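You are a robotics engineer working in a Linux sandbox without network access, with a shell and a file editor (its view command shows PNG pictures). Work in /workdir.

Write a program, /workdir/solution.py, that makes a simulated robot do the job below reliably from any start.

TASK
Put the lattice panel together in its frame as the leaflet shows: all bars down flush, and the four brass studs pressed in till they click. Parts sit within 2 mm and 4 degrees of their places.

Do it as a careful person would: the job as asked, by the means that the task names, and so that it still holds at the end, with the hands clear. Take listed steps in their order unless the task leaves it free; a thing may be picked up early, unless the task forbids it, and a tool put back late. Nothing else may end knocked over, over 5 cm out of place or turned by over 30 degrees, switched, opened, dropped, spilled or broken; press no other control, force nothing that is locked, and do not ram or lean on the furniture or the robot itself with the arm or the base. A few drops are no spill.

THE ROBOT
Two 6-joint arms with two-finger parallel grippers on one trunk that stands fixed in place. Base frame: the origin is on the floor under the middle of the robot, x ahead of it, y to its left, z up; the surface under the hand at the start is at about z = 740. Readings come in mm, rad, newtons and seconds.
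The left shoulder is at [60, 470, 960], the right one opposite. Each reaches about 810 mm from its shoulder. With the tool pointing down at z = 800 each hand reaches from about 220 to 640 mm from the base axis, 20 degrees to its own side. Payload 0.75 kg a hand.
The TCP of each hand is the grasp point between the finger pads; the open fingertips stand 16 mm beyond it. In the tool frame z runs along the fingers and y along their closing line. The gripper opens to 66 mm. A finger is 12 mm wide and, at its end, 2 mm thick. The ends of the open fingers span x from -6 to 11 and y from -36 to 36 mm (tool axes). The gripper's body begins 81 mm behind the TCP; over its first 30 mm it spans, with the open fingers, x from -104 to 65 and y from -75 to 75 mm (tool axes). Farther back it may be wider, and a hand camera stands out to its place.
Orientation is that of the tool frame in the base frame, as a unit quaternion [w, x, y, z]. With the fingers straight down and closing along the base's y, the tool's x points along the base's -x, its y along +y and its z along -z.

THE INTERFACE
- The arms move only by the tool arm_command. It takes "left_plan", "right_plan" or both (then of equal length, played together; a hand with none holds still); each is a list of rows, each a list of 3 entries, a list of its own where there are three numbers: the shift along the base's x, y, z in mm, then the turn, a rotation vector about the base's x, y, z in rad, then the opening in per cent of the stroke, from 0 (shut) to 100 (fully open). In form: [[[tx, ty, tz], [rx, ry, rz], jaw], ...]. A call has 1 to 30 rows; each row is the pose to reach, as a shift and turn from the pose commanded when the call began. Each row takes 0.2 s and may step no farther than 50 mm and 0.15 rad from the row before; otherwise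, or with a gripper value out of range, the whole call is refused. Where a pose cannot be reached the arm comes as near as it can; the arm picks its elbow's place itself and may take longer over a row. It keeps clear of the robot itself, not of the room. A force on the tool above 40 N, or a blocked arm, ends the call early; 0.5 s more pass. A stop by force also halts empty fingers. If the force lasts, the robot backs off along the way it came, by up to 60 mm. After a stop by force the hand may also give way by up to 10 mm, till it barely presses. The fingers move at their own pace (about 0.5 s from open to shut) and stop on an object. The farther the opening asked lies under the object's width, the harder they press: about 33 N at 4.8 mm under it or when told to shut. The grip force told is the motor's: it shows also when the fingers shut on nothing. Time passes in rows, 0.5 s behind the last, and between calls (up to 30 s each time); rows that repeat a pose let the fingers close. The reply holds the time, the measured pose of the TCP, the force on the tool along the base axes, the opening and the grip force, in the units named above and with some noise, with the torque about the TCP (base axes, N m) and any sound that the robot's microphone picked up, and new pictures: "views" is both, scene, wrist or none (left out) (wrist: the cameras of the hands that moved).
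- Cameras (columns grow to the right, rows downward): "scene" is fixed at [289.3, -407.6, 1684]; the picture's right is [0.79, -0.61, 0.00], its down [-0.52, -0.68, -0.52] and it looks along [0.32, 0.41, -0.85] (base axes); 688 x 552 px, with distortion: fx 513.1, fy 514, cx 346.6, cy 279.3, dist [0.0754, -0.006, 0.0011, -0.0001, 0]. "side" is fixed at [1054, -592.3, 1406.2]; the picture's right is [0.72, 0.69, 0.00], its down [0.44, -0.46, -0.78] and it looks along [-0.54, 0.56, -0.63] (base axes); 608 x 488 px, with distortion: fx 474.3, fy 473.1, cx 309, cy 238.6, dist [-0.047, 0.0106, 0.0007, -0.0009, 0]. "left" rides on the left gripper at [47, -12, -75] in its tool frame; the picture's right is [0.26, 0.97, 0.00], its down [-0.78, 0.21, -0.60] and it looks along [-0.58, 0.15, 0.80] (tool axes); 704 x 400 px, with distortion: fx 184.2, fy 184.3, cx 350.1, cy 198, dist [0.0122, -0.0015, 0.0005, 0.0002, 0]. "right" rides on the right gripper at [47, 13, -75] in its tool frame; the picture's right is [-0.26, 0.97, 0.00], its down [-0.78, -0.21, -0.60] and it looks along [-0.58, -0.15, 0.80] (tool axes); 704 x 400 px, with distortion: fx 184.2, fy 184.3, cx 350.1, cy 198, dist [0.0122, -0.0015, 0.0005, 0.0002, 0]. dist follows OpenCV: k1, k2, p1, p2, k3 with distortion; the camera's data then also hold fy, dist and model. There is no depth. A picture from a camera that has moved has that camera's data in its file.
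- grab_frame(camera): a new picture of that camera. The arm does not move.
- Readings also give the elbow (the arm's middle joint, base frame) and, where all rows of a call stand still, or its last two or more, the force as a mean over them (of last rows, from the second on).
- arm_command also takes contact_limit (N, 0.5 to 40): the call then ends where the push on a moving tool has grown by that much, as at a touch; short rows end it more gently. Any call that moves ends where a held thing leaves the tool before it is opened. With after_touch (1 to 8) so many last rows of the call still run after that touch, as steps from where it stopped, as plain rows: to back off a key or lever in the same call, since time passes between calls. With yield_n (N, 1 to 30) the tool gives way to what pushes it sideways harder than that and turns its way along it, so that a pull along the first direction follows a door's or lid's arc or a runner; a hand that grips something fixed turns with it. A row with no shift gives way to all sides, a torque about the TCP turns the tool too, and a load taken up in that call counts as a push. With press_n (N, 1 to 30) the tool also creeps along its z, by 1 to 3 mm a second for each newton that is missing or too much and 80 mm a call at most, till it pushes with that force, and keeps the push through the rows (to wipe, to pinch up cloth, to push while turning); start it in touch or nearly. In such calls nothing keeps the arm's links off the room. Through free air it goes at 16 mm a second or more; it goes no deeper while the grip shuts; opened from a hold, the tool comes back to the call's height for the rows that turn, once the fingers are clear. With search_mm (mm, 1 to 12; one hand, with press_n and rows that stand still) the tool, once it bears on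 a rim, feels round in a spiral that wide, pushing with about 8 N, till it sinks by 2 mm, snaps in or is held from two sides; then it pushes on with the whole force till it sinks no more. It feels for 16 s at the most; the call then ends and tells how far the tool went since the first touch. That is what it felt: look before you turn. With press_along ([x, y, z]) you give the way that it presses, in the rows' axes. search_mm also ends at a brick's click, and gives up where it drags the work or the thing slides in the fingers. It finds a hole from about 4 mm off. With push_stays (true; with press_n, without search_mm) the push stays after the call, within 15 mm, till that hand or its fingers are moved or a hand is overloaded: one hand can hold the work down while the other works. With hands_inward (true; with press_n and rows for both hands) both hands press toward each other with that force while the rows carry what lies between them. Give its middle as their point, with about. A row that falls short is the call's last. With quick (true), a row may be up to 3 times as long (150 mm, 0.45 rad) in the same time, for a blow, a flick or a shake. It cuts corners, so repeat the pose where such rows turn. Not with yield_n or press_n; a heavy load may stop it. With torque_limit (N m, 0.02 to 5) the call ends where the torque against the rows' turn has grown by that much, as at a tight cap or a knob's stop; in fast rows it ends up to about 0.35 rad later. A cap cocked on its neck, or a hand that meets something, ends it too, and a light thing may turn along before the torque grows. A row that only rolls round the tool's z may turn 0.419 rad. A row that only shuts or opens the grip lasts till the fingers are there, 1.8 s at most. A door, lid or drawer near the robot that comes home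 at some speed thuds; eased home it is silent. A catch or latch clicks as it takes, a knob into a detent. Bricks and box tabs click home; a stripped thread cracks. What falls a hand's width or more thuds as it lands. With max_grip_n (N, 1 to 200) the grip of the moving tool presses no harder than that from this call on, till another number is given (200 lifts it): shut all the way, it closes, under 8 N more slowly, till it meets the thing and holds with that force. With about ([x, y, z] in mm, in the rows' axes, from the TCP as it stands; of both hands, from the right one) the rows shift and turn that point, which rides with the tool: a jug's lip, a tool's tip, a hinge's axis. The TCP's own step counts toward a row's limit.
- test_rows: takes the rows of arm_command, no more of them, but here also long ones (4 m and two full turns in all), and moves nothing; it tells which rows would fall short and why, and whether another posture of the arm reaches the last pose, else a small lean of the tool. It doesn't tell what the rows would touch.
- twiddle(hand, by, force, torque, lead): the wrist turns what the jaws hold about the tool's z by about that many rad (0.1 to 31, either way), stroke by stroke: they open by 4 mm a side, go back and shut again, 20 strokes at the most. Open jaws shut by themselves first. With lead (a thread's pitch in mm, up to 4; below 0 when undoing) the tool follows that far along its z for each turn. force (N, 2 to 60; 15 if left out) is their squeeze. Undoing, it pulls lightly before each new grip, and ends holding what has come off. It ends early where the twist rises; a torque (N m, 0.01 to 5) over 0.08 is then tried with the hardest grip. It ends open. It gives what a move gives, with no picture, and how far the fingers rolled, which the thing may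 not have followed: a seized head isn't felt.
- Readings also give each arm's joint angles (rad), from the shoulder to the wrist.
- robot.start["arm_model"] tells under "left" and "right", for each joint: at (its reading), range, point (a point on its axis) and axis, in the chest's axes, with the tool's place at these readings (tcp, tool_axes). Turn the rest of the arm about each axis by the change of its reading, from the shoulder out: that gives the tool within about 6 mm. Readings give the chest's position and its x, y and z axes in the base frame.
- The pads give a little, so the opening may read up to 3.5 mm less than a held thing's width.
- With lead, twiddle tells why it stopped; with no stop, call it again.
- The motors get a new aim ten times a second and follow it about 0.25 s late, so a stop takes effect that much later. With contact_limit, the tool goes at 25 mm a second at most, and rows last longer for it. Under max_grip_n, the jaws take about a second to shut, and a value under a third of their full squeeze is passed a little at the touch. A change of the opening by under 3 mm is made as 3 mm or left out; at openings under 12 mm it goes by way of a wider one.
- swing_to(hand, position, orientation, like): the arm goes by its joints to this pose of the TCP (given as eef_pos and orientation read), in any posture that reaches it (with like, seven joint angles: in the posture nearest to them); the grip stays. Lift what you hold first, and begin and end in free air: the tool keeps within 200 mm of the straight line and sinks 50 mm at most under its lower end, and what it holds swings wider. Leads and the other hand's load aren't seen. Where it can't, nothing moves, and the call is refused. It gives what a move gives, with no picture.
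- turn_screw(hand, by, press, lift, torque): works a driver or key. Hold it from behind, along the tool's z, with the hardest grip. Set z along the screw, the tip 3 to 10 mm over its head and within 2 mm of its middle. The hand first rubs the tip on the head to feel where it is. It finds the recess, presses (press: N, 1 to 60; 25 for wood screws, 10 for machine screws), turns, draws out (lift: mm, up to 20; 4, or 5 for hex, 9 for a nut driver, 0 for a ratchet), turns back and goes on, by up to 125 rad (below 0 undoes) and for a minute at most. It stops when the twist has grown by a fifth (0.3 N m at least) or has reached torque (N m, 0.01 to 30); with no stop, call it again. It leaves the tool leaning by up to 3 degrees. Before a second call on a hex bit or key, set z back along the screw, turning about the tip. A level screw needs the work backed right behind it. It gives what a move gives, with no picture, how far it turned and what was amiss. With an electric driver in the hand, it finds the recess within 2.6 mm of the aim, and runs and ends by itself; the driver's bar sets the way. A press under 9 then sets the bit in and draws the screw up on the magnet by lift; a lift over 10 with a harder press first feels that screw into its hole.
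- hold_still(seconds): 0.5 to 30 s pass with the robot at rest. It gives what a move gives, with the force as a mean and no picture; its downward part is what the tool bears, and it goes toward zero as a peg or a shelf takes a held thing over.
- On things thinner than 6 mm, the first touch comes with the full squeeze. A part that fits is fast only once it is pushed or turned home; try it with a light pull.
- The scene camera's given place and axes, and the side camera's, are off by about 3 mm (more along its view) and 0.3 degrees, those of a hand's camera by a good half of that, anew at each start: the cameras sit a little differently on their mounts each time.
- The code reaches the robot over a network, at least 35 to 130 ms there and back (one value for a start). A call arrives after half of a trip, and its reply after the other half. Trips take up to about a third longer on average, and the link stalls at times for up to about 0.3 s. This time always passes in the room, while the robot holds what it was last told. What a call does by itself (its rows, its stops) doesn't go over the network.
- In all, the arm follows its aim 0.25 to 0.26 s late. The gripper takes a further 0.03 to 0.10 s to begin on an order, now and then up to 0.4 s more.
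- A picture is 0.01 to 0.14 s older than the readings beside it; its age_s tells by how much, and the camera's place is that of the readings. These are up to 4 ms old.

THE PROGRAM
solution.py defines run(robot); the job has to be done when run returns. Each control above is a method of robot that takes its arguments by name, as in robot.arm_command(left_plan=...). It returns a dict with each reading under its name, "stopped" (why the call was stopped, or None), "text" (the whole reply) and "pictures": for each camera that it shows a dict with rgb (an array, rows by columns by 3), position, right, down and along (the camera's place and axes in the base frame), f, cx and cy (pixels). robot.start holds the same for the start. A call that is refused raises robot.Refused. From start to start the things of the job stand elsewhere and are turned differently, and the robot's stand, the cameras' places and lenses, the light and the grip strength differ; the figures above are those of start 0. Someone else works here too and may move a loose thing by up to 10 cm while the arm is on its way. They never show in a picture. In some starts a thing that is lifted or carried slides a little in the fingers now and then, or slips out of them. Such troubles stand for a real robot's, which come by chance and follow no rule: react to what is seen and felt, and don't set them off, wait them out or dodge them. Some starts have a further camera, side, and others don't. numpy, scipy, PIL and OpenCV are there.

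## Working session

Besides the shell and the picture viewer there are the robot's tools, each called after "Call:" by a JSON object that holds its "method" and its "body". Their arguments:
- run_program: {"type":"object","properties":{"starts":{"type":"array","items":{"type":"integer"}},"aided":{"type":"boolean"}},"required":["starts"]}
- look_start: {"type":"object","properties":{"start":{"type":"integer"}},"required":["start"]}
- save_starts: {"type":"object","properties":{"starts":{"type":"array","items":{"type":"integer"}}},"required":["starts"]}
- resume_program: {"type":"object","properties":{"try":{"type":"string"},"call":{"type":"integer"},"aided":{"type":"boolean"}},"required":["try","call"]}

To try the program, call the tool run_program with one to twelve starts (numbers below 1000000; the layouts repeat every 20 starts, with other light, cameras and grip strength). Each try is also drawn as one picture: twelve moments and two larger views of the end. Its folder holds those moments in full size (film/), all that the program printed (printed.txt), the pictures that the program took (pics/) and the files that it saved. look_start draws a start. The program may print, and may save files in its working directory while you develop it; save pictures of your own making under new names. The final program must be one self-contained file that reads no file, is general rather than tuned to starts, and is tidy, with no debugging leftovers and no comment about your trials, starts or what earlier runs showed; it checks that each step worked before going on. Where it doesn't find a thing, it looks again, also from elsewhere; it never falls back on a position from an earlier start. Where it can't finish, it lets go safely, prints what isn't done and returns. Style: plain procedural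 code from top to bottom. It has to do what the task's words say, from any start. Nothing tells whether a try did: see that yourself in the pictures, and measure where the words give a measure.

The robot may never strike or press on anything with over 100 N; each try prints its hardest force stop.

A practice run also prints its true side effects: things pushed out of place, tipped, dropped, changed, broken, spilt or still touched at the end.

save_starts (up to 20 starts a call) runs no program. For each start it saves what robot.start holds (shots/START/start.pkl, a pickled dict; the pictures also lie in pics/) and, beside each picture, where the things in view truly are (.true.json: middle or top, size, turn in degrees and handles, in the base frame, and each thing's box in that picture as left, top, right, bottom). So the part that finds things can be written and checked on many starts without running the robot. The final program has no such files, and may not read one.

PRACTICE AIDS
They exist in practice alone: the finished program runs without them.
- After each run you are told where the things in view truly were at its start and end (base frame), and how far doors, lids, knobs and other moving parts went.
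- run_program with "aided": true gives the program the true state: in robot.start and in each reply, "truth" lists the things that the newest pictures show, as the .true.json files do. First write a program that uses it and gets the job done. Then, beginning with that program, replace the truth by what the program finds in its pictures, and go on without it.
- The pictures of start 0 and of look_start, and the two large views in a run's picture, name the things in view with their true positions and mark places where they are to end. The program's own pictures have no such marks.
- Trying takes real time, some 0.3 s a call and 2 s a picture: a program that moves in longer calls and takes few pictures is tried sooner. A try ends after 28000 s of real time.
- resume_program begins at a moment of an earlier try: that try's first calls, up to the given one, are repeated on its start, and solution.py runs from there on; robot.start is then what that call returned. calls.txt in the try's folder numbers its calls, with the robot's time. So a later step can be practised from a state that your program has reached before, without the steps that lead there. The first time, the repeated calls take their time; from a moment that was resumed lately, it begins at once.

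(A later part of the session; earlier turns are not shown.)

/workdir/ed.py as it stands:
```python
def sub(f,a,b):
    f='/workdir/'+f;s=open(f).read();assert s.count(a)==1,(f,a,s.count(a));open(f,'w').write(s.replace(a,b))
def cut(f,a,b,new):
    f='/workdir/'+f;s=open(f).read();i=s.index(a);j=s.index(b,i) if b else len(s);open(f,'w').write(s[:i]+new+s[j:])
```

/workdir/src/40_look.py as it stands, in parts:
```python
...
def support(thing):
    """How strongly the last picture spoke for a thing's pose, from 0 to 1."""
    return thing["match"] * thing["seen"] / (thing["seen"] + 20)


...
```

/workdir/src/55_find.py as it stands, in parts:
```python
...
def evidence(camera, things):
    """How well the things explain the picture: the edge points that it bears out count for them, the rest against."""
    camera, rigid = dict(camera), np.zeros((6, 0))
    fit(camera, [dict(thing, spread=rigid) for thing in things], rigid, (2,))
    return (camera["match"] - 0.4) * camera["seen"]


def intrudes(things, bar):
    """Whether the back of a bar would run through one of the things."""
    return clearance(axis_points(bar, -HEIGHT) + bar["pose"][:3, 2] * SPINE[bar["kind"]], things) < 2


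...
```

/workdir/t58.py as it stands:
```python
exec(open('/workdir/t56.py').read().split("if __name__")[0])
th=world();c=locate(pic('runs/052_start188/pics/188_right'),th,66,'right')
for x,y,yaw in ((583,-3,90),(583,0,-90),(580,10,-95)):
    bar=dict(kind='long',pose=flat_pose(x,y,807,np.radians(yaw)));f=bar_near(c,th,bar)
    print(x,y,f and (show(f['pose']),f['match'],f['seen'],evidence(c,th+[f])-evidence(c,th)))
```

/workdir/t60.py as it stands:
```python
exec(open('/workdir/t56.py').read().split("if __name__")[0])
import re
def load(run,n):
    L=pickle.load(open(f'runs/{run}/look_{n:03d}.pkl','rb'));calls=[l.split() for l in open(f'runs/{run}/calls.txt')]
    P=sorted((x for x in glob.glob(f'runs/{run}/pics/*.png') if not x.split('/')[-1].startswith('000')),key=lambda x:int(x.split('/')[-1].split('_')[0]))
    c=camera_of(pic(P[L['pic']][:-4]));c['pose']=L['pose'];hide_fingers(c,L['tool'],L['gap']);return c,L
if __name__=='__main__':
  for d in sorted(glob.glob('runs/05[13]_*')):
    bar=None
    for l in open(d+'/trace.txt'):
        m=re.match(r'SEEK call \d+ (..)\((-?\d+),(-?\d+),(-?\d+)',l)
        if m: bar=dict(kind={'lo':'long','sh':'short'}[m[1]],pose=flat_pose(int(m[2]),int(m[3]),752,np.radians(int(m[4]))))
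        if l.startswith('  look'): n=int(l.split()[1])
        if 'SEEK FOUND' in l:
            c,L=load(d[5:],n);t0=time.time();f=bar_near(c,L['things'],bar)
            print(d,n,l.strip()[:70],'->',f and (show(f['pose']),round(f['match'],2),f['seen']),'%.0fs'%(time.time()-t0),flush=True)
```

```bash
cd /workdir; cat src/55_find.py
```

```text
# ---------------------------------------------------------------- finding things

CELL = 2.0
AREA = np.dstack(np.meshgrid(np.arange(170, 900, CELL), np.arange(-600, 640, CELL)))    # the table within reach
COUNTS = {"long": len(LONG_PLACES), "short": len(SHORT_PLACES), "stud": len(HOLDER_PLACES)}
SPINE = {"long": -HEIGHT / 4, "short": HEIGHT / 4}      # the middle of the side of a bar that has no notches
TOP_TONES = {"frame": (-0.2, 0.48), "long": (0.15, 0.7), "short": (0.55, 0.38)}
ON_TABLE = spread_in(np.eye(3), (3, 3, 0, 0, 0, 0.03))

# Where the left hand looks round from: its fingertips from the frame's middle, its heading and its lean in degrees.
VIEWS = ((-120, 110, 130, -30, 10), (-60, 100, 75, -90, 25), (-60, 220, 75, -10, 25), (-150, 330, 170, 0, 10),
         (-300, 130, 170, -20, 0))


def brass_of(camera):
    """The pixels that show brass, which is yellower than any of the woods, or a highlight on it."""
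    red, green, blue = camera["image"].transpose(2, 0, 1)
    yellow = green - blue - 0.6 * (red - green).clip(0) > 0.068 * (red + green + blue + 0.3)
    highlight = (green > camera["glare"][1] * 0.93) & (cv2.dilate(yellow.astype(np.uint8), np.ones((7, 7))) > 0)
    return ((yellow | highlight) & ~camera["hidden"]).astype(np.float32)


def likeness(camera, kind, level):
    """For each cell of the area: how much the picture shows the colour of this kind at that level."""
    pixels = project(camera, apply(inverse(camera["pose"]), np.dstack([AREA, np.full(AREA.shape[:2], level)])))
    if kind == "stud":
        like = sample(brass_of(camera), pixels)
    else:
        like = np.exp(-0.5 * (((tone(sample(camera["image"], pixels)) - TOP_TONES[kind]) / 0.22) ** 2).sum(2))
    return (like * in_view(camera, pixels)).astype(np.float32)


def top_view(kind, poses):
    """The level of some parts' tops, and weights that count for these tops and against a band round them."""
    reach = int(max(np.abs(apply(pose, SHAPES[kind]["points"])[:, :2]).sum(1).max() for pose in poses) / CELL) + 7
    cells, depth = CELL * np.arange(-reach, reach + 1), 12 if kind == "stud" else 2
    far = cast(UP * (TABLE_Z + 1e4), block(cells, cells, (-1e4,)), [{"kind": kind, "pose": pose} for pose in poses])[0]
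    heights = 1e4 * (1 - far).reshape(len(cells), -1).T
    top = (heights > heights.max() - depth).astype(np.float32)
    band = cv2.dilate(top, np.ones((11, 11), np.uint8)) - cv2.dilate(top, np.ones((5, 5), np.uint8))
    return TABLE_Z + heights.max() - depth / 3, top / top.sum() - 1.8 * band / band.sum()


def sightings(camera, kind, poses, count):
    """Shifts and turns on the table that bring these parts to where the picture looks most like them: (score, pose)."""
    level, weights = top_view(kind, poses)
    like, middle = likeness(camera, kind, level), (len(weights) - 1) / 2
    best, yaws = np.zeros_like(like), np.zeros_like(like)
    for yaw in np.arange(0, 180 if abs(poses[0][2, 2]) > 0.9 else 360, 2.5):
        turned = cv2.warpAffine(weights, cv2.getRotationMatrix2D((middle, middle), -yaw, 1), weights.shape)
        score = cv2.filter2D(like, -1, turned, borderType=cv2.BORDER_CONSTANT)
        yaws[score > best], best = yaw, np.maximum(best, score)
    peaks = np.argwhere((best > 0.25) & (best == cv2.dilate(best, np.ones((9, 9), np.uint8))))
    peaks = sorted(map(tuple, peaks), key=lambda peak: -best[peak])[:count]
    return [(best[peak], flat_pose(*AREA[peak], 0, np.radians(yaws[peak]))) for peak in peaks]


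def missing(things, kind):
    return COUNTS[kind] - len(of_kind(things, kind))


def find_frame(camera, things):
    """Put the frame first among the things, its y pointing away from the robot."""
    for _, place in sightings(camera, "frame", [resting("frame")], 3):
        pose = place @ resting("frame") @ flat_pose(0, 0, 0, np.pi * (place[0, 1] < 0))
        frame = refit(camera, [], {"kind": "frame", "state": "fixed"}, [pose], ON_TABLE)
        if frame["match"] > 0.45:
            things.append(frame)
            return


def holes_of(holder):
    return [holder @ pose_of(X * x) for x in HOLDER_PLACES]


def find_holder(camera, things):
    """Find the holder by the row of studs that stand in it."""
    top = pose_of(UP * (TABLE_Z + HOLDER_HEIGHT))
    for score, place in sightings(camera, "stud", holes_of(top), 1):
        guesses = [nudged(place @ top, np.r_[shift, 0, 0, 0]) for shift in block((-7, 0, 7), (-7, 0, 7), (0,))]
        holder = refit(camera, things, {"kind": "holder", "state": "loose"}, guesses, ON_TABLE, (3, 2, 2))
        if score > 0.45 and holder["match"] > 0.45:
            things += [holder] + [{"kind": "stud", "state": "loose", "pose": hole} for hole in holes_of(holder["pose"])]


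def ray_at(camera, ray, level):
    return camera["pose"][:3, 3] + ray * (level - camera["pose"][2, 3]) / ray[2]


def ground_under(things, points):
    """The level of the highest surface at each of the points."""
    eye = points.mean(0) + UP * 1e5
    return eye[2] + cast(eye, points - eye, things)[0] * (points[:, 2] - eye[2])


def come_to_rest(camera, things, kind, pose):
    """The pose of a bar that the camera sees as this level one, once it has tipped on the things as far as it can."""
    over_ground = pose[2, 3] - apply(pose, outline_points(kind))[:, 2].min()
    ends = axis_points({"kind": kind, "pose": pose}, -4)[[0, -1]]
    shares, slopes = np.linspace(-1, 1, 100), np.arange(-40, 41)
    for _ in range(2):
        middles = (ground_under(things, np.linspace(*ends, len(shares))) - np.outer(slopes, shares)).max(1)
        levels = middles.min() + over_ground + slopes[middles.argmin()] * shares[[0, -1]]
        ends = np.array([ray_at(camera, end - camera["pose"][:3, 3], level) for end, level in zip(ends, levels)])
    way = (ends[1] - ends[0]) / length(ends[1] - ends[0])
    return pose_of(ends.mean(0), turn(np.cross(pose[:3, 0], way)) @ pose[:3, :3])


def slanted(slot, half, heights, shift=0.0):
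    """A bar over its slot with its two ends (at -half and at half) at these heights, shifted along itself."""
    return slot @ pose_of([shift, 0, np.mean(heights)], turn(Y * np.arcsin((heights[0] - heights[1]) / (2 * half))))


def ways_in(slot, kind):
    """The poses of a bar in this slot, with either end down in its pocket or caught on top of it."""
    return [slanted(slot, HALF_LENGTH[kind], heights) for heights in product((0, HEIGHT / 2), repeat=2)]


def same_bar(camera, bar, other):
    """Whether the camera sees much of a bar where it sees the other."""
    eye = camera["pose"][:3, 3]
    return np.mean(cast(eye, axis_points(bar) - eye, [other])[1] == 0) > 0.3


def find_bars(camera, things, kind):
    """Add the bars that are not known yet: upright on the table, unless another way to lie suits clearly better."""
    camera = dict(camera, hidden=camera["hidden"].copy())
    for bar in of_kind(things, kind):
        hide(camera, apply(bar["pose"], outline_points(kind)), 0)
    guesses = []
    for roll, rise in product((0, 90, 180), (0, HEIGHT / 2, HEIGHT)):
        level = raised(resting(kind, roll), rise)
        for _, place in sightings(camera, kind, [level], 8 if rise else 14):
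            rest = come_to_rest(camera, things, kind, place @ level)
            guesses += [rest] * bool(abs(rest[2, 3] - level[2, 3]) < 8)
            for slot in slots_of(things[0]["pose"], kind) if roll == rise == 0 else []:
                if length(difference(place, slot)[:2]) < 12 and abs(place[:3, 0] @ slot[:3, 1]) < 0.06:
                    guesses += ways_in(slot, kind)
    bars = [refit(camera, things, {"kind": kind, "state": "loose"}, [guess], ON_TABLE, (3, 2, 2)) for guess in guesses]
    for bar in sorted(bars, key=lambda bar: -support(bar) - 0.05 * upright(bar["pose"]) + 0.03 * perched(bar)):
        if missing(things, kind) and bar["match"] > 0.55 and bar["seen"] > 25:
            if not any(same_bar(camera, bar, other) for other in of_kind(things, kind)):
                things.append(bar)


def find_all(camera, things):
    """Add whatever the picture shows of the frame, the holder and the bars that are not known yet."""
    if not things:
        find_frame(camera, things)
    if things and not of_kind(things, "holder"):
        find_holder(camera, things)
    for kind in ("short", "long"):
        if things and missing(things, kind):
            find_bars(camera, things, kind)


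def off_ray(camera, ray, pose):
    """How far the head of a stud at this pose is from a ray of the camera."""
    return length(np.cross(apply(pose, UP * HEAD_HEIGHT / 2) - camera["pose"][:3, 3], ray)) / length(ray)


def across_ray(camera, ray):
    """Two steps across the ray that each move it by a millimetre near the table."""
    return np.linalg.svd(ray[None])[2][1:] * ray[2] / (TABLE_Z + 15 - camera["pose"][2, 3])


def stray_brass(camera, things):
    """Rays to the brass patches of a stud's size that no known stud accounts for, the fullest first."""
    lens, found = np.vstack([np.c_[np.diag(camera["focal"]), camera["centre"]], UP]), []
    patches = cv2.morphologyEx(brass_of(camera).astype(np.uint8), cv2.MORPH_OPEN, np.ones((3, 3)))
    for outline in cv2.findContours(patches, cv2.RETR_EXTERNAL, cv2.CHAIN_APPROX_NONE)[0]:
        rays = cv2.undistortPoints(outline.astype(float), lens, np.array(camera["dist"]))
        rays = cv2.convertPointsToHomogeneous(rays)[:, 0]
        rays = rays @ camera["pose"][:3, :3].T / np.linalg.norm(rays, axis=1)[:, None]
        ray = (rays.min(0) + rays.max(0)) / 2
        spot = ray_at(camera, ray, TABLE_Z + 15)[:2]
        narrow, wide = sorted(cv2.minAreaRect((rays @ np.linalg.pinv(across_ray(camera, ray))).astype(np.float32))[1])
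        known = any(off_ray(camera, ray, stud["pose"]) < 14 for stud in of_kind(things, "stud"))
        in_reach = ray[2] < 0 and np.all((spot > AREA[0, 0]) & (spot < AREA[-1, -1]))
        if in_reach and 7 < narrow and wide < 45 and not known:
            found.append((-narrow, tuple(ray)))
    return [np.array(ray) for _, ray in sorted(found)]


def stud_guesses(camera, things, ray):
    """The ways a stud may lie along the ray: on the table or on top of a thing."""
    rests = [flat_pose(0, 0, 0, yaw) @ resting("stud", roll)
             for roll in (STUD_TILT, 90) for yaw in np.radians(range(0, 360, 20))] + [resting("stud", 180)]
    guesses = []
    for rise in (0, HOLDER_HEIGHT, HEIGHT):
        spot = ray_at(camera, ray, TABLE_Z + rise + HEAD_RADIUS)
        if np.any(np.abs(ground_under(things, spot + block((-5, 0, 5), (-5, 0, 5), (0,))) - TABLE_Z - rise) < 2):
            guesses += [pose_of(np.r_[spot[:2] - 3 * rest[:2, 2], rise]) @ rest for rest in rests]
    return guesses


def brass_cover(camera, things, stud):
    """How well the outline of a stud, which is not among the things, agrees with the brass pixels round it: 0 to 1."""
    eye, steps = camera["pose"][:3, 3], np.arange(-24, 25)
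    ray = apply(stud["pose"], UP * HEAD_HEIGHT / 4) - eye
    rays = ray + block(steps, steps, (0,))[:, :2] @ np.linalg.svd(ray[None])[2][1:]
    pixels = project(camera, rays @ camera["pose"][:3, :3])
    expected, shown = cast(eye, rays, [stud] + things)[1] == 0, sample(brass_of(camera), pixels[None])[0]
    both = np.array([expected, shown]) * in_view(camera, pixels)
    return both.min(0).sum() / max(both.max(0).sum(), 1)


def stud_near(camera, things, spot, believed=()):
    """The unknown stud that a close picture shows near the spot, or None. Its outline must cover the brass pixels."""
    rays = [ray for ray in stray_brass(camera, things) if off_ray(camera, ray, pose_of(spot)) < 45]
    if not rays:
        return None
    ray, best = rays[0], (0.62, None)
    holes = slots_of(things[0]["pose"], "stud")
    holes += [hole for holder in of_kind(things, "holder") for hole in holes_of(holder["pose"])]
    standing = spread_in(np.eye(3), (1, 1, 2, 0, 0, 0))
    guesses = [(0.12, raised(hole, PROUD / 2), standing) for hole in holes if off_ray(camera, ray, hole) < 8]
    guesses += [(0.03, pose, LYING_STUD) for pose in believed]
    guesses += [(0, pose, LYING_STUD) for pose in stud_guesses(camera, things, ray)]
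    for favour, guess, spread in guesses:
        stud = refit(camera, things, {"kind": "stud", "state": "loose"}, [guess], spread, (5, 3, 2, 2))
        score = favour + brass_cover(camera, things, stud)
        best = (score, stud) if score > best[0] else best
    return best[1]


def evidence(camera, things):
    """How well the things explain the picture: the edge points that it bears out count for them, the rest against."""
    camera, rigid = dict(camera), np.zeros((6, 0))
    fit(camera, [dict(thing, spread=rigid) for thing in things], rigid, (2,))
    return (camera["match"] - 0.4) * camera["seen"]


def intrudes(things, bar):
    """Whether the back of a bar would run through one of the things."""
    return clearance(axis_points(bar, -HEIGHT) + bar["pose"][:3, 2] * SPINE[bar["kind"]], things) < 2


def bar_near(camera, things, bar):
    """The unknown bar that a close picture shows round this one's place, however it is rolled and tilted, or None."""
    backdrop, bars = [dict(thing, backdrop=True) for thing in things], []
    for aside, rise, yaw, roll in product(range(-70, 71, 35), (14, 28), (0, np.pi), np.radians(range(0, 181, 30))):
        place = flat_pose(*bar["pose"][:2, 3], TABLE_Z + rise, yaw_of(bar["pose"]) + yaw) @ pose_of(Y * aside)
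        trial = {"kind": bar["kind"], "state": "loose", "pose": place @ pose_of([0, 0, 0], turn(X * roll))}
        spread = spread_in(place[:3, :3], (22, 14, 6, 0.12, 0.06, 0.1))
        for step in best_steps(camera, [trial] + backdrop, trial, spread):
            bars.append(refit(camera, things, trial, [nudged(trial["pose"], step)], spread, (10, 7, 5, 3, 2, 2)))
    least = evidence(camera, things) + 40
    bars = sorted((found for found in bars if support(found) > 0.55 and not intrudes(things, found)), key=support)
    found = next((found for found in bars[::-1] if evidence(camera, things + [found]) > least), None)
    if found and not perched(found):
        roll = 90 * round(np.arccos(found["pose"][2, 2].clip(-1, 1)) / (np.pi / 2))
        found["pose"] = flat_pose(*found["pose"][:2, 3], 0, yaw_of(found["pose"])) @ resting(bar["kind"], roll)
    return found if found and align(camera, things, found) else None


def seek(arms, things, bar):
    """While a bar is missing, look round the place where it was lost, from up to three sides."""
    middle, views, tried = np.r_[bar["pose"][:2, 3], TABLE_Z + HEIGHT], [], []
    for arm, swing, lean in product(arms, np.radians(range(0, 360, 20)), np.radians((15, 30, 45))):
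        view = hand_pose(middle, yaw_of(bar["pose"]) + swing, lean) @ pose_of([-20, 0, -125])
        views.append((strain(arm, view, things, STROKE) + 8 * np.cos(swing) ** 2 + lean_cost(lean - 0.2), arm, view))
    for cost, arm, view in sorted(views, key=lambda view: view[0]):
        fresh = len(tried) < 3 and all(length(difference(view, other)[3:]) > 0.6 for other in tried)
        if missing(things, bar["kind"]) and fresh and cost < np.inf:
            tried.append(view)
            if make_way(arms, things, arm) and travel(arm, things, view, STROKE):
                found = bar_near(look(arm, things), things, bar)
                things += [found] if found else []


def viewpoints(arm, things):
    """Poses of the tool from which its camera overlooks the frame and the table on its own side."""
    side = np.sign(arm["points"][1][1])
    middle = things[0]["pose"][:3, 3] if things else np.r_[AREA.mean((0, 1)), TABLE_Z]
    return [hand_pose(middle + [x, side * y, z], side * np.radians(heading), np.radians(lean))
            for x, y, z, heading, lean in VIEWS]


def displaced(camera, things, thing):
    """Whether the picture shows bare table along the top of a loose bar."""
    if thing["kind"] not in SPINE or thing["state"] != "loose":
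        return False
    eye, up = camera["pose"][:3, 3], thing["pose"][:3, 2]
    points = axis_points(thing) + up * [1, 1, 0] * SPINE[thing["kind"]] + UP * (WIDTH / 2 + 3 * abs(up[2]))
    pixels = project(camera, apply(inverse(camera["pose"]), points))
    rgb = sample(camera["image"], pixels[None])[0]
    brightness, redness = tone(rgb).T
    bare = (np.abs(brightness) < 0.35) & (redness < 0.15) & np.all(rgb < camera["glare"], axis=1)
    return np.sum(bare & (cast(eye, points - eye, things)[1] >= 0) & in_view(camera, pixels)) > 6


def search(arms, things, camera):
    """Add the things that the picture shows; where it hints at a stud, look there closely."""
    find_all(camera, things)
    for hint in stray_brass(camera, things)[:3] if of_kind(things, "holder") else []:
        spot = ray_at(camera, hint, TABLE_Z + 15)
        if missing(things, "stud"):
            arm, _ = reach_over(arms, things, [spot + UP * 20, spot + UP * 35 - X * 50], STROKE)
            stud = arm and stud_near(look(arm, things), things, spot)
            things += [stud] if stud else []


def hide_arm(camera, arm):
    """Mark what an arm and its hand hide from a fixed camera."""
    tool = tool_pose(arm)
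    places = forward(arm, arm["joints"] + arm["errors"][:6])[2] + arm["errors"][6:9]
    for link, radius in ((places[[1, 2]], 65), (places[[2, 4]], 55), ([places[4], apply(tool, -80 * UP)], 50)):
        hide(camera, np.vstack([end + radius * lathe([(0.5, -0.9), (1, 0), (0.5, 0.9)], 8) for end in link]), 3)
    hide(camera, apply(tool, hand_points(arm["gap"])), 3)


def survey(arms, things):
    """Check the things in the fixed camera's picture, and find those that are not known."""
    make_way(arms, things)
    camera = camera_of(arms[0]["robot"].grab_frame(camera="scene")["pictures"]["scene"])
    for arm in arms:
        hide_arm(camera, arm)
    things[:] = [thing for thing in things if not displaced(camera, things, thing)]
    search(arms, things, camera)


def look_round(arms, things):
    """Look with the hands' cameras, while things are missing or an arm has not yet learnt its errors."""
    for arm in arms:
        for view in viewpoints(arm, things):
            wanted = arm["good looks"] < 3 or any(missing(things, kind) for kind in COUNTS)
            if wanted and make_way(arms, things, arm) and travel(arm, things, view, STROKE / 2):
                search(arms, things, look(arm, things))
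```

```bash
cd /workdir; cat src/60_bars.py src/70_studs.py src/80_main.py
```

```text
# ---------------------------------------------------------------- taking and setting down

def comes_free(arm):
    """Draw the hand up a little. Tells whether it came; if what it holds is stuck, it goes back and pulls no more."""
    start = tool_pose(arm)
    stuck = move(arm, raised(start, 23), speed=12) and tool_pose(arm)[2, 3] < start[2, 3] + 8
    if stuck:
        move(arm, start, speed=12, force=TOUCH)
    return not stuck


def lift(arm):
    """Raise the hand to the carrying height. Tells whether it came free."""
    free = comes_free(arm)
    if free:
        move(arm, raised(tool_pose(arm), HOVER - 23), speed=20)
    return free


def holding(arm, part):
    """Whether the fingers stand as far apart as the part is wide."""
    return abs(arm["gap"] - part["hold"]["width"] + 0.9) < 2.5


def forget(things, part):
    things[:] = without(things, part)


def let_go(arm, part, pose):
    """Open the hand a little and draw it up; out of the notches of a bar that was turned, it first draws back."""
    grip(arm, part["hold"]["width"] + 7)
    if not upright(pose):
        move(arm, tool_pose(arm) @ pose_of(-15 * UP), speed=4, force=TOUCH)
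    part.update(state="loose", pose=pose)
    lift(arm)


def sight(arm, things, part):
    """Look at the part from over it. Tells whether it is found; if not, it is forgotten."""
    believed, camera = part["pose"], look(arm, things)
    if part["kind"] != "stud":
        found = make_sure(camera, things, part) and align(camera, things, part)
    elif upright(believed):
        found = make_sure(camera, things, part)
    else:
        found = stud_near(camera, without(things, part), believed[:3, 3], [part["pose"]])
        part.update(found or {})
    if not found:
        forget(things, part)
    return bool(found)


def hover(arm, things, part, hold):
    """Bring the hand over the part, and again if that lies elsewhere than believed. Tells whether the hand is ready."""
    others = without(things, part)
    for _ in range(3):
        believed = part["pose"]
        over = raised(believed @ hold["take"], HOVER)
        if not (travel(arm, things, over, hold["opening"]) and sight(arm, things, part)):
            return False
        change = difference(part["pose"], believed)
        if length(change[:3]) < 7 and length(change[3:]) < 0.3:
            return True
        if strain(arm, part["pose"] @ hold["take"], others, hold["opening"]) > 6:
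            return False
    return False


def take(arm, things, part, hold):
    """Pick the part up. Tells whether it is now in the hand."""
    if not hover(arm, things, part, hold):
        return False
    place, goal = part["pose"], part["pose"] @ hold["take"]
    above = raised(goal @ pose_of(-8 * UP), 16)
    move(arm, above, speed=25)
    lined_up = settle(arm, above, place, (3, 1.2, 3))
    if lined_up and move(arm, goal, speed=15) and settle(arm, goal, place, (1.2, 1.0, 1.2)):
        grip(arm, 0)
        part.update(hold=hold, grip=inverse(tool_pose(arm)) @ goal @ inverse(hold["pose"]))
        if holding(arm, part):
            part["state"] = "held"
        else:
            grip(arm, hold["opening"])
    if not lift(arm) and part["state"] == "held":
        let_go(arm, part, place)
    return part["state"] == "held" and holding(arm, part)


def squared(pose, hold):
    """A thing's pose in the tool's axes, once the pads have centred it and turned it flat to themselves."""
    across, pads = pose[:3, :3] @ hold["across"], apply(pose, hold["pads"]) * [1, 0, 1]
    spin = np.cross(across, [0, np.sign(across[1]), 0])
    axes = turn(spin * np.arcsin(length(spin)) / (length(spin) + 1e-12)) @ pose[:3, :3]
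    return pose_of(pads - axes @ hold["pads"], axes)


def check_grip(arm, things, part):
    """See how the held part sits in the fingers: it may have slid, and turned between the pads, a stud more freely."""
    camera, others = look(arm, things), without(things, part)
    tool, is_stud = tool_pose(arm), part["kind"] == "stud"
    believed = tool @ squared(part["grip"], part["hold"])
    pads, play = apply(believed, part["hold"]["pads"]), 0.05 if is_stud else 0.035
    aside = np.cross(pads - camera["pose"][:3, 3], tool[:3, 1])
    spread = carried(believed[:3, 3] - pads) @ spread_in(tool[:3, :3], (1.0, 0.3, 1.0, 0.003, 0.6 * play, 0.003))
    best = (0.5 if is_stud else 0.3, believed)
    for slide, angle in product((-3, 0, 3), play * np.arange(-6, 7)):
        guess = pose_of(slide * aside / length(aside)) @ turned_about(believed, pads, tool[:3, 1] * angle)
        found = refit(camera, things, part, [guess], spread, (2, 2, 2) if is_stud else (4, 3, 2))
        slid = length(apply(found["pose"], part["hold"]["pads"]) - pads)
        turned = length(difference(found["pose"], believed)[3:]) / play
        score = brass_cover(camera, others, found) + 0.1 * found["match"] if is_stud else support(found)
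        score -= 0.002 * slid ** 2 + 0.0013 * turned ** 2
        best = (score, found["pose"]) if score > best[0] else best
    part.update(pose=best[1], grip=inverse(tool) @ best[1])


def carry(arm, things, part, place):
    """Bring the held part over the place and see how it sits in the fingers. Tells whether it is there, still held."""
    in_hand = inverse(part["grip"])
    if not (travel(arm, things, raised(place, HOVER) @ in_hand) and holding(arm, part)):
        return False
    move(arm, raised(place, 38) @ in_hand, speed=16)
    check_grip(arm, things, part)
    return holding(arm, part)


def put_down(arm, things, part, place):
    """Set the held part on the table. One that is not upright may tip on, and has to be found again."""
    in_hand = inverse(part["grip"])
    move(arm, raised(place, 12) @ in_hand, speed=20)
    settle(arm, raised(place, 12) @ in_hand, place, (4, 4, 3), HALF_LENGTH[part["kind"]])
    if not (move(arm, raised(place, -1) @ in_hand, speed=6, force=TOUCH) and holding(arm, part)):
        return False
    let_go(arm, part, place)
    if not upright(place):
        forget(things, part)
    return True


# ---------------------------------------------------------------- the bars

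# Heights in a dip: of the leading end at first and once it is in, and of the trailing end meanwhile.
DIPS = {"long": (19, 2, 25), "short": (25, 6, 42)}


def end_offsets(bar, slot):
    """How far aside of its seat and how high over it the two ends of a bar are."""
    return apply(inverse(slot) @ bar["pose"], np.array([-X, X]) * HALF_LENGTH[bar["kind"]])[:, 1:].T


def rocked(arm, tool, pivot, angle):
    """The tool turned by the wrist alone, so that a point in its axes stays where it is."""
    wrist, pivot = apply(tool, [-UP * arm["forearm"], pivot])
    return turned_about(tool, wrist, (pivot - wrist) * angle / length(pivot - wrist))


def dip(arm, bar, slot, sway):
    """Wiggle one end of the bar into its pocket, slide it against the pocket's back and wiggle the other end in.

    A long bar goes in with the end far from the fingers first; a short one with the near end, so that
    the crossings guide the rest of it one after the other.
    """
    half, far = HALF_LENGTH[bar["kind"]], 1 if bar["hold"]["pads"][0] + 20 * bar["hold"]["pose"][0, 0] < 0 else -1
    end, (first, low, high) = far if bar["kind"] == "long" else -far, DIPS[bar["kind"]]
    leading, trailing = apply(bar["grip"], np.array([X, -X]) * end * half)
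    stairs = list(zip(np.linspace(16, 7, 8), sway * np.array([0, 1, -1, 1, -1, 1, -1, 0])))
    push = 2.5 * end * slot[:3, 0]

    def goal(heights, shift):
        return slanted(slot, half, heights[::-end], end * shift) @ inverse(bar["grip"])

    move(arm, goal((first, high + 3), -4), speed=12)
    settle(arm, goal((first, high + 3), -4), slot, (1.5, 1.2, 2.5), half)
    way = [rocked(arm, goal((height, high), -4), trailing, angle) for height, angle in stairs]
    move(arm, *way, goal((low, high), -4), speed=2.4, force=TOUCH)
    move(arm, goal((low, high), 0), speed=2, force=push)
    shift = np.clip(end * (inverse(slot) @ tool_pose(arm) @ bar["grip"])[0, 3], -2, 2)
    way = [rocked(arm, goal((low + 1, height), shift), leading, angle) for height, angle in stairs]
    move(arm, *way, goal((1, 2), shift), speed=2.4, force=push)
    move(arm, goal((0, 0), shift), speed=2, force=TOUCH)


def seat_bar(arm, things, bar, slot):
    """Lower the held bar into its slot. Tells whether both ends have entered; if not, the bar is lifted clear again."""
    for sway in (0.018, -0.024, 0.028):
        dip(arm, bar, slot, sway)
        check_grip(arm, things, bar)
        asides, heights = end_offsets(bar, slot)
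        entered = np.all((heights < 8) | (heights < HEIGHT / 2 - 0.7) & (np.abs(asides) < CHAMFER))
        if holding(arm, bar) and entered or not comes_free(arm):
            return True
        if not holding(arm, bar) or length(difference(bar["grip"], inverse(bar["hold"]["pose"]))[3:]) > 0.1:
            break
    return False


def inspect(arms, things, bar, slot):
    """Look from the side at a bar in or on its slot: the heights of its ends; None if no hand sees it there."""
    spread = spread_in(slot[:3, :3], (0.5, 0.3, 2, 0, 0.015, 0.002))
    for arm in sorted(arms, key=lambda arm: length(difference(tool_pose(arm), slot)[:3])):
        heading = -np.sign(arm["points"][1][1]) * np.radians(50)
        view = hand_pose(slot[:3, 3] + turn(UP * heading) @ [-80, 0, 105], heading, np.radians(35))
        if make_way(arms, things, arm) and travel(arm, things, view):
            found = refit(look(arm, things), things, bar, ways_in(slot, bar["kind"]), spread)
            if found["match"] > 0.62:
                bar["pose"] = found["pose"]
                return end_offsets(bar, slot)[1]
    return None


# ---------------------------------------------------------------- the studs

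# Where the pin is aimed, try after try: ahead of the hole and to its left. A pin that misses slides ahead.
PIN_AIMS = ((-0.7, 0), (-0.7, 0), (-2.0, 0), (-0.7, 1.2), (-0.7, -1.2), (0.7, 0), (-3.2, 0), (2.0, 0))


def righted(arm, things, stud, hole):
    """The axes of the tool that hold the stud as upright over the hole as the arm can; None if it leans too much."""
    planned, others = hole @ stud["hold"]["pose"], without(things, stud)
    spin = difference(hole @ inverse(stud["grip"]), planned)[3:]
    for share in (1, 0.75, 0.5, 0.25, 0):
        tool = turned_about(planned, apply(hole, stud["hold"]["pads"]), share * spin)
        reachable = strain(arm, raised(tool, RELEASE), others, stud["hold"]["width"] + 7) < np.inf
        if reachable and (1 - share) * length(spin) < 0.2:
            return tool[:3, :3]
    return None


def seat_stud(arm, things, stud, hole):
    """Lower the held stud till its pin is in the hole. Tells whether it went in; if not, it is lifted clear again."""
    for ahead, left in PIN_AIMS:
        axes = righted(arm, things, stud, hole)
        if axes is None:
            break
        tip, pads = apply(stud["grip"], [-UP * PIN_LENGTH, stud["hold"]["pads"]]) @ axes.T
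        forward_way = np.cross(axes[:, 1], UP)
        aim = pose_of(hole[:3, 3] + ahead * forward_way + left * axes[:, 1] - tip, axes)
        move(arm, raised(aim, 4), speed=12)
        settle(arm, raised(aim, 4), raised(hole, 4), (0.7, 0.7, 2))
        move(arm, raised(aim, -7), speed=4, force=TOUCH)
        if (tool_pose(arm) @ stud["grip"])[2, 3] - hole[2, 3] < PIN_LENGTH - 3.5:
            move(arm, pose_of(apply(hole, stud["hold"]["pads"] + UP * RELEASE) - pads, axes), speed=4, force=TOUCH)
            if holding(arm, stud) and (tool_pose(arm) @ stud["grip"])[2, 3] - hole[2, 3] < 8:
                return True
        move(arm, raised(aim, 16), speed=8)
        if not holding(arm, stud):
            break
        check_grip(arm, things, stud)
    return False


# ---------------------------------------------------------------- pressing home

def pressing_pose(arm, things, spot):
    """The best pose in which the shut fingertips touch the spot from above: (cost, pose)."""
    ray, best = spot - arm["points"][1], (np.inf, None)
    for lean in np.radians(range(10, 47, 4)):
        pose = hand_pose(spot, np.arctan2(ray[1], ray[0]), lean) @ pose_of(-7 * X)
        cost = strain(arm, raised(pose, 6), things, 0) + (lean / 0.3) ** 2
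        best = (cost, pose) if cost < best[0] else best
    return best


def reach_over(arms, things, spots, opening=0):
    """Bring the fingertips over the first spot that a hand reaches with ease: that arm, and its pose to touch it."""
    choices = []
    for (rank, spot), arm in product(enumerate(spots), arms):
        cost, goal = pressing_pose(arm, things, spot)
        if goal is not None:
            choices.append((cost + 5 * rank, arm, goal))
    for _, arm, goal in sorted(choices, key=lambda choice: choice[0]):
        if make_way(arms, things, arm) and travel(arm, things, raised(goal, 40), opening):
            return arm, goal
    return None, None


def press(arm, goal, forces, rub=0.0):
    """Touch down at the goal and push harder step by step, with the tips kept on the spot. Tells whether it clicked.

    With rub, the tips first go lightly so far to and fro: that frees the end of a bar that is caught on a chamfer.
    """
    clicks, spot, touching = arm["clicks"], apply(goal, UP * TIP), raised(goal, -1)
    if not move(arm, raised(goal, 4), speed=15):
        return False
    settle(arm, raised(goal, 4), pose_of(spot), (1, 1, 2))
    move(arm, touching, speed=3, force=TOUCH)
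    if rub:
        stroke = rub * np.cross(goal[:3, 1], UP)
        move(arm, *[pose_of(way * stroke) @ touching for way in (1, -1, 1, -1, 0)], speed=4, force=-4 * UP)
    joints, back = arm["joints"], np.zeros(3)
    for force in forces:
        push = effort(arm, joints, back - UP * force)
        played = send(arm, [joints - sag(arm, joints) + push + 0.7 * push.clip(-FRICTION, FRICTION)] * 3)
        slip = (apply(tool_pose(arm), UP * TIP) - spot) * [1, 1, 0]
        if arm["clicks"] > clicks or not played or length(slip) > 6:
            break
        back -= 0.8 * slip
    send(arm, [joints - sag(arm, joints)] * 2)
    lift(arm)
    return arm["clicks"] > clicks


def finish_bar(arms, things, bar, slot):
    """See that a bar in its slot is flush, and press its higher end down if it is not. Tells whether it is."""
    for presses in range(4):
        heights = inspect(arms, things, bar, slot)
        if heights is None:
            forget(things, bar)
            seek(arms, things, bar)
            return False
        if heights.max() < (3 if presses else 1.8):
            return True
        if presses == 3 or heights.max() > HEIGHT / 2 + 3:
            return False
        way = np.sign(heights[1] - heights[0]) * PITCH * X
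        teeth_in = np.arange(HALF_LENGTH[bar["kind"]] // PITCH, -1, -1)
        arm, goal = reach_over(arms, things, apply(bar["pose"], np.outer(teeth_in, way) + UP * HEIGHT / 2))
        if arm:
            look(arm, things)
            press(arm, goal, (5, 10, 15), rub=8)


def finish_stud(arms, things, stud, hole):
    """Press a stud that stands in its hole till it clicks. Tells whether it is home."""
    for presses in range(3):
        arm, goal = reach_over(arms, things, [apply(hole, UP * (PROUD + HEAD_HEIGHT))])
        if arm is None:
            return False
        guesses = [raised(hole, height) for height in (0, PROUD, 8)]
        found = refit(look(arm, things), things, stud, guesses, spread_in(np.eye(3), (0.3, 0.3, 2, 0, 0, 0)))
        if found["match"] < 0.45:
            forget(things, stud)
            return False
        height = found["pose"][2, 3] - hole[2, 3]
        if presses and height < 0.45 * PROUD or press(arm, raised(goal, max(height - PROUD, 0)), range(8, 41, 4)):
            return True
    return False


# ---------------------------------------------------------------- the job

def steps_of(things):
    """The slots to fill, in order: (kind, slot).

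    A second round over each kind of bar sees that they are all still flush. The studs go first to the holes
    that are far from them.
    """
    longs, shorts, holes = (slots_of(things[0]["pose"], kind) for kind in ("long", "short", "stud"))
    for stud in of_kind(things, "stud")[-1:]:
        holes.sort(key=lambda hole: -length(hole[:3, 3] - stud["pose"][:3, 3] * [0, 1, 1]))
    rounds = (("long", longs + longs[-2::-1]), ("short", shorts + shorts[-2::-1]), ("stud", holes))
    return [(kind, slot) for kind, slots in rounds for slot in slots]


def lower_into(arm, things, part, place, last):
    """Set the held part down at the place and let go. Tells whether it got there."""
    if not carry(arm, things, part, place):
        return False
    if part["kind"] == "stud" and upright(place):
        seated, rest = seat_stud(arm, things, part, place), raised(place, PROUD)
    elif last:
        seated, rest = seat_bar(arm, things, part, place), place
    else:
        return put_down(arm, things, part, place)
    if seated:
        let_go(arm, part, rest)
    return seated


def set_aside(arm, things, part, origin):
    """Free the hand of a part that could not be placed: at a relay or where it came from, else laid on the table."""
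    kind, others = part["kind"], without(things, part)

    def cost(place):
        return strain(arm, raised(place, RELEASE) @ inverse(part["grip"]), others, part["hold"]["width"] + 7)

    for spots in (relay_places(things, part) + [origin], table_places(things, part, min(TUMBLES[kind]))):
        places = [min((way for _, way in turned_ways(kind, spot)), key=cost) for spot in spots]
        for place in sorted(places, key=cost)[:2]:
            if cost(place) < np.inf and holding(arm, part) and lower_into(arm, things, part, place, False):
                return
    if holding(arm, part):
        points, drop = apply(tool_pose(arm) @ part["grip"], outline_points(kind)), 0
        while points[:, 2].min() - drop >= TABLE_Z and clearance(points - UP * drop, others) >= 1:
            drop += 1
        move(arm, raised(tool_pose(arm), -drop), speed=8, force=TOUCH)
    let_go(arm, part, tool_pose(arm) @ part["grip"])
    forget(things, part)


def in_the_way(things, part):
    """Whether a part is a bar that lies on the frame, against it or on others."""
    return perched(part) or part["kind"] != "stud" and clearance(axis_points(part), things[:1]) < HEIGHT


def bring(arms, things, kind, slot):
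    """Take a loose part one carry nearer to the slot; one that is in the way goes first. A lost bar is sought."""
    parts = [part for part in of_kind(things, kind) if part["state"] == "loose"]
    parts = [part for part in parts if in_the_way(things, part)] or parts
    plans = [plan_carry(arms, things, part, slot) + (part,) for part in parts]
    _, arm, hold, place, last, part = min(plans + [(1e3, None, None, None, None, None)], key=lambda plan: plan[0])
    if arm is None:
        look_round(arms, things)
    elif make_way(arms, things, arm):
        origin = part["pose"]
        if not (take(arm, things, part, hold) and lower_into(arm, things, part, place, last)):
            hold["cost"] += 1.5
            if part["state"] == "held":
                set_aside(arm, things, part, origin)
                survey(arms, things)
            elif in_the_way(things, part):
                forget(things, part)
        if kind != "stud" and not any(thing is part for thing in things):
            seek(arms, things, part)


def finish(arms, things, kind, slot):
    """If a part lies in the slot, see that it is home there. Tells whether it is."""
    for part in of_kind(things, kind):
        offset = inverse(slot) @ part["pose"]
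        if length(offset[:2, 3]) < 5 and offset[2, 2] > 0.95 and (kind == "stud" or abs(offset[0, 0]) > 0.99):
            part["state"] = "loose"
            if (finish_stud if kind == "stud" else finish_bar)(arms, things, part, slot):
                part.update(state="home", pose=slot)
            return part["state"] == "home"
    return False


def fill(arms, things, kind, slot):
    """Bring a part of this kind home in the slot, carry by carry. Tells whether that was done."""
    for _ in range(14):
        if finish(arms, things, kind, slot):
            return True
        survey(arms, things)
        bring(arms, things, kind, slot)
    return finish(arms, things, kind, slot)


def run(robot):
    """Find the parts, fill the slots one after the other and fold the arms away."""
    arms, things = [arm_of(robot, hand) for hand in HANDS], []
    for arm in arms:
        take_control(arm)
    survey(arms, things)
    look_round(arms, things)
    done = bool(things) and all(fill(arms, things, kind, slot) for kind, slot in steps_of(things))
    make_way(arms, things)
    if done:
        print("Done: all bars are flush and the four studs have clicked.")
    else:
        home = [thing["kind"] for thing in things if thing["state"] == "home"]
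        left = [COUNTS[kind] - home.count(kind) for kind in ("long", "short", "stud")]
        print("Not done: {} long bars, {} short bars and {} studs are not home.".format(*left))
```

```bash
cd /workdir; python3 - <<'E'
from ed import *
sub('src/55_find.py','''    least = evidence(camera, things) + 40
    bars = sorted((found for found in bars if support(found) > 0.55 and not intrudes(things, found)), key=support)
    found = next((found for found in bars[::-1] if evidence(camera, things + [found]) > least), None)
''','''    best = (evidence(camera, things) + 40, None)
    for found in bars:
        if support(found) > 0.55 and not intrudes(things, found):
            best = max(best, (evidence(camera, things + [found]), found), key=lambda choice: choice[0])
    found = best[1]
''')
E
cat dev.py | head -30; cat t56.py; (time python3 t58.py) 2>&1; (time python3 t60.py) 2>&1
```

```text
import glob,pickle,json,sys,time
for _f in sorted(glob.glob('/workdir/src/[0-8]*.py')): exec(compile(open(_f).read(),_f,'exec'))
np.set_printoptions(linewidth=200,suppress=True,precision=2)
def truth_things(L):
    out=[]
    for t in L:
        k={'long teak bar':'long','short ash bar':'short','brass stud':'stud','lattice frame':'frame'}.get(t['name'])
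        if k:
            c=list(t['centre']); 
            if k=='stud': pass
            out.append(dict(kind=k,pose=flat_pose(*c,np.radians(t['yaw']))))
    return out
def overlay(camera,things,sc=2,gap=3.0):
    im=np.clip(camera['image']*140,0,255)[:,:,::-1].astype(np.uint8).copy()
    im[camera['hidden']]//=2; im[camera['hidden'],0]+=40
    im=cv2.resize(im,None,fx=sc,fy=sc,interpolation=cv2.INTER_CUBIC)
    e=edge_points(camera,things,gap)
    if len(e['owner']):
        px=edge_pixels(camera,things,e)[0]; s,x=edge_profiles(camera,e,px,2)
        ok=((s>.3)&(np.abs(x)<1)).any(1)
        for p,o in zip(px,ok):
            cv2.circle(im,tuple((((p+.5)*sc-.5)*8).round().astype(int).tolist()),6,(0,255,0) if o else (255,0,255),-1,cv2.LINE_AA,3)
    return im
def all_truth(s):
    th={}
    for f in glob.glob(f'/workdir/shots/{s}/pics/*.true.json'):
        for t in json.load(open(f))['things']: th[(t['name'],tuple(t['centre']))]=t
    th[('lattice frame',(572.,40.,752.))]=dict(name='lattice frame',centre=[572,40,752],yaw=-90)
    return truth_things([th[k] for k in sorted(th)])
def plots(panels,path,cols=2,W=800,H=300):
exec(open('/workdir/dev.py').read())
from PIL import Image
def pic(path):
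    j=json.load(open(path+'.json'));j['rgb']=np.array(Image.open(path+'.png').convert('RGB'));return j
def show(P): return '(%.0f,%.0f,%.0f yaw %.0f pitch %.0f roll %.0f)'%(*P[:3,3],np.degrees(yaw_of(P)),np.degrees(np.arcsin(P[2,0])),np.degrees(np.arctan2(P[2,1],P[2,2])))
def world(nlong=3,nshort=0):
    F=flat_pose(571,39,752,-np.pi/2);th=[dict(kind='frame',state='fixed',pose=F)]
    th+=[dict(kind='long',state='home',pose=p) for p in slots_of(F,'long')[:nlong]]
    th+=[dict(kind='short',state='home',pose=p) for p in slots_of(F,'short')[:nshort]]
    return th
def locate(p,th,gap,hand):
    c=camera_of(p);A,_,_=pickle.load(open('runs/053_start188/state_%s.pkl'%sorted(glob.glob('runs/053_start188/state_*'))[5][-7:-4],'rb'))
    arm=A[HANDS.index(hand)];hide_fingers(c,c['pose']@inverse(arm['mount']),gap)
    sp=np.diag([8,8,8,.04,.04,.04]);best=None
    for t in th: t['spread']=np.zeros((6,0))
    for s in best_steps(c,th,c,sp,6):
        t=dict(c,pose=nudged(c['pose'],s));fit(t,th,sp,(10,7,5,3,2,2))
        if best is None or t['match']>best['match']: best=t
    return best
if __name__=='__main__':
    th=world();c=locate(pic('runs/052_start188/pics/188_right'),th,66,'right');print(c['match'],c['seen'],c['pose'][:3,3])
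    for x,y in ((470,0),(500,0),(520,10),(540,20)):
        bar=dict(kind='long',pose=flat_pose(x,y,807,np.pi/2));f=bar_near(c,th,bar)
        print(x,y,f and (show(f['pose']),f['match'],f['seen'],evidence(c,th+[f])-evidence(c,th)))
    cv2.imwrite('v.png',overlay(c,th+([f] if f else [])))
583 -3 ('(502,-16,776 yaw -95 pitch -0 roll 1)', np.float64(0.921161825726141), 482, np.float64(383.4000000000001))
583 0 ('(502,-16,776 yaw -95 pitch -0 roll 1)', np.float64(0.921161825726141), 482, np.float64(382.4000000000001))
580 10 ('(502,-16,776 yaw -95 pitch -0 roll 1)', np.float64(0.9190871369294605), 482, np.float64(383.4000000000001))

real	1m51.922s
user	1m50.510s
sys	0m3.511s
runs/051_start176 97 SEEK FOUND lo(552,40,90 Z763 PITCH 3 ROLL -2 m0.93) z 762.8 m0.93/342 -> ('(552,40,763 yaw 90 pitch 3 roll -2)', np.float64(0.92), 345) 50s
runs/051_start178 168 SEEK FOUND lo(398,-5,90) z 752.0 m0.92/356 -> ('(398,-5,752 yaw -90 pitch 0 roll 0)', np.float64(0.91), 361) 49s
runs/051_start178 422 SEEK FOUND None None -> ('(395,41,752 yaw -90 pitch 0 roll 0)', np.float64(0.87), 197) 39s
runs/051_start178 425 SEEK FOUND sh(395,41,-90) z 752.0 m0.86/188 -> ('(395,41,752 yaw -90 pitch 0 roll 0)', np.float64(0.86), 189) 43s
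runs/053_start188 325 SEEK FOUND sh(396,38,90 Z747 PITCH 0 ROLL 90 m0.93) z 747.0 m0.93/229 -> ('(396,38,747 yaw 90 pitch 0 roll 90)', np.float64(0.93), 230) 33s
runs/053_start188 396 SEEK FOUND sh(393,36,-92) z 752.0 m0.85/191 -> ('(393,36,752 yaw -92 pitch 0 roll 0)', np.float64(0.85), 191) 28s
runs/053_start190 292 SEEK FOUND None None -> ('(475,238,769 yaw 149 pitch -9 roll 12)', np.float64(0.68), 205) 28s
runs/053_start190 295 SEEK FOUND sh(475,236,-32 Z766 PITCH 8 ROLL -16 m0.86) z 766.1 m0.86/1 -> ('(475,238,769 yaw 149 pitch -9 roll 16)', np.float64(0.82), 190) 27s
runs/053_start190 319 SEEK FOUND sh(396,49,-89) z 752.0 m0.88/186 -> ('(396,49,752 yaw -90 pitch 0 roll 0)', np.float64(0.88), 185) 28s
runs/053_start198 184 SEEK FOUND lo(387,-4,90) z 752.0 m0.92/366 -> ('(387,-4,752 yaw 90 pitch 0 roll 0)', np.float64(0.92), 367) 36s

real	6m2.262s
user	5m54.662s
sys	0m6.642s
```

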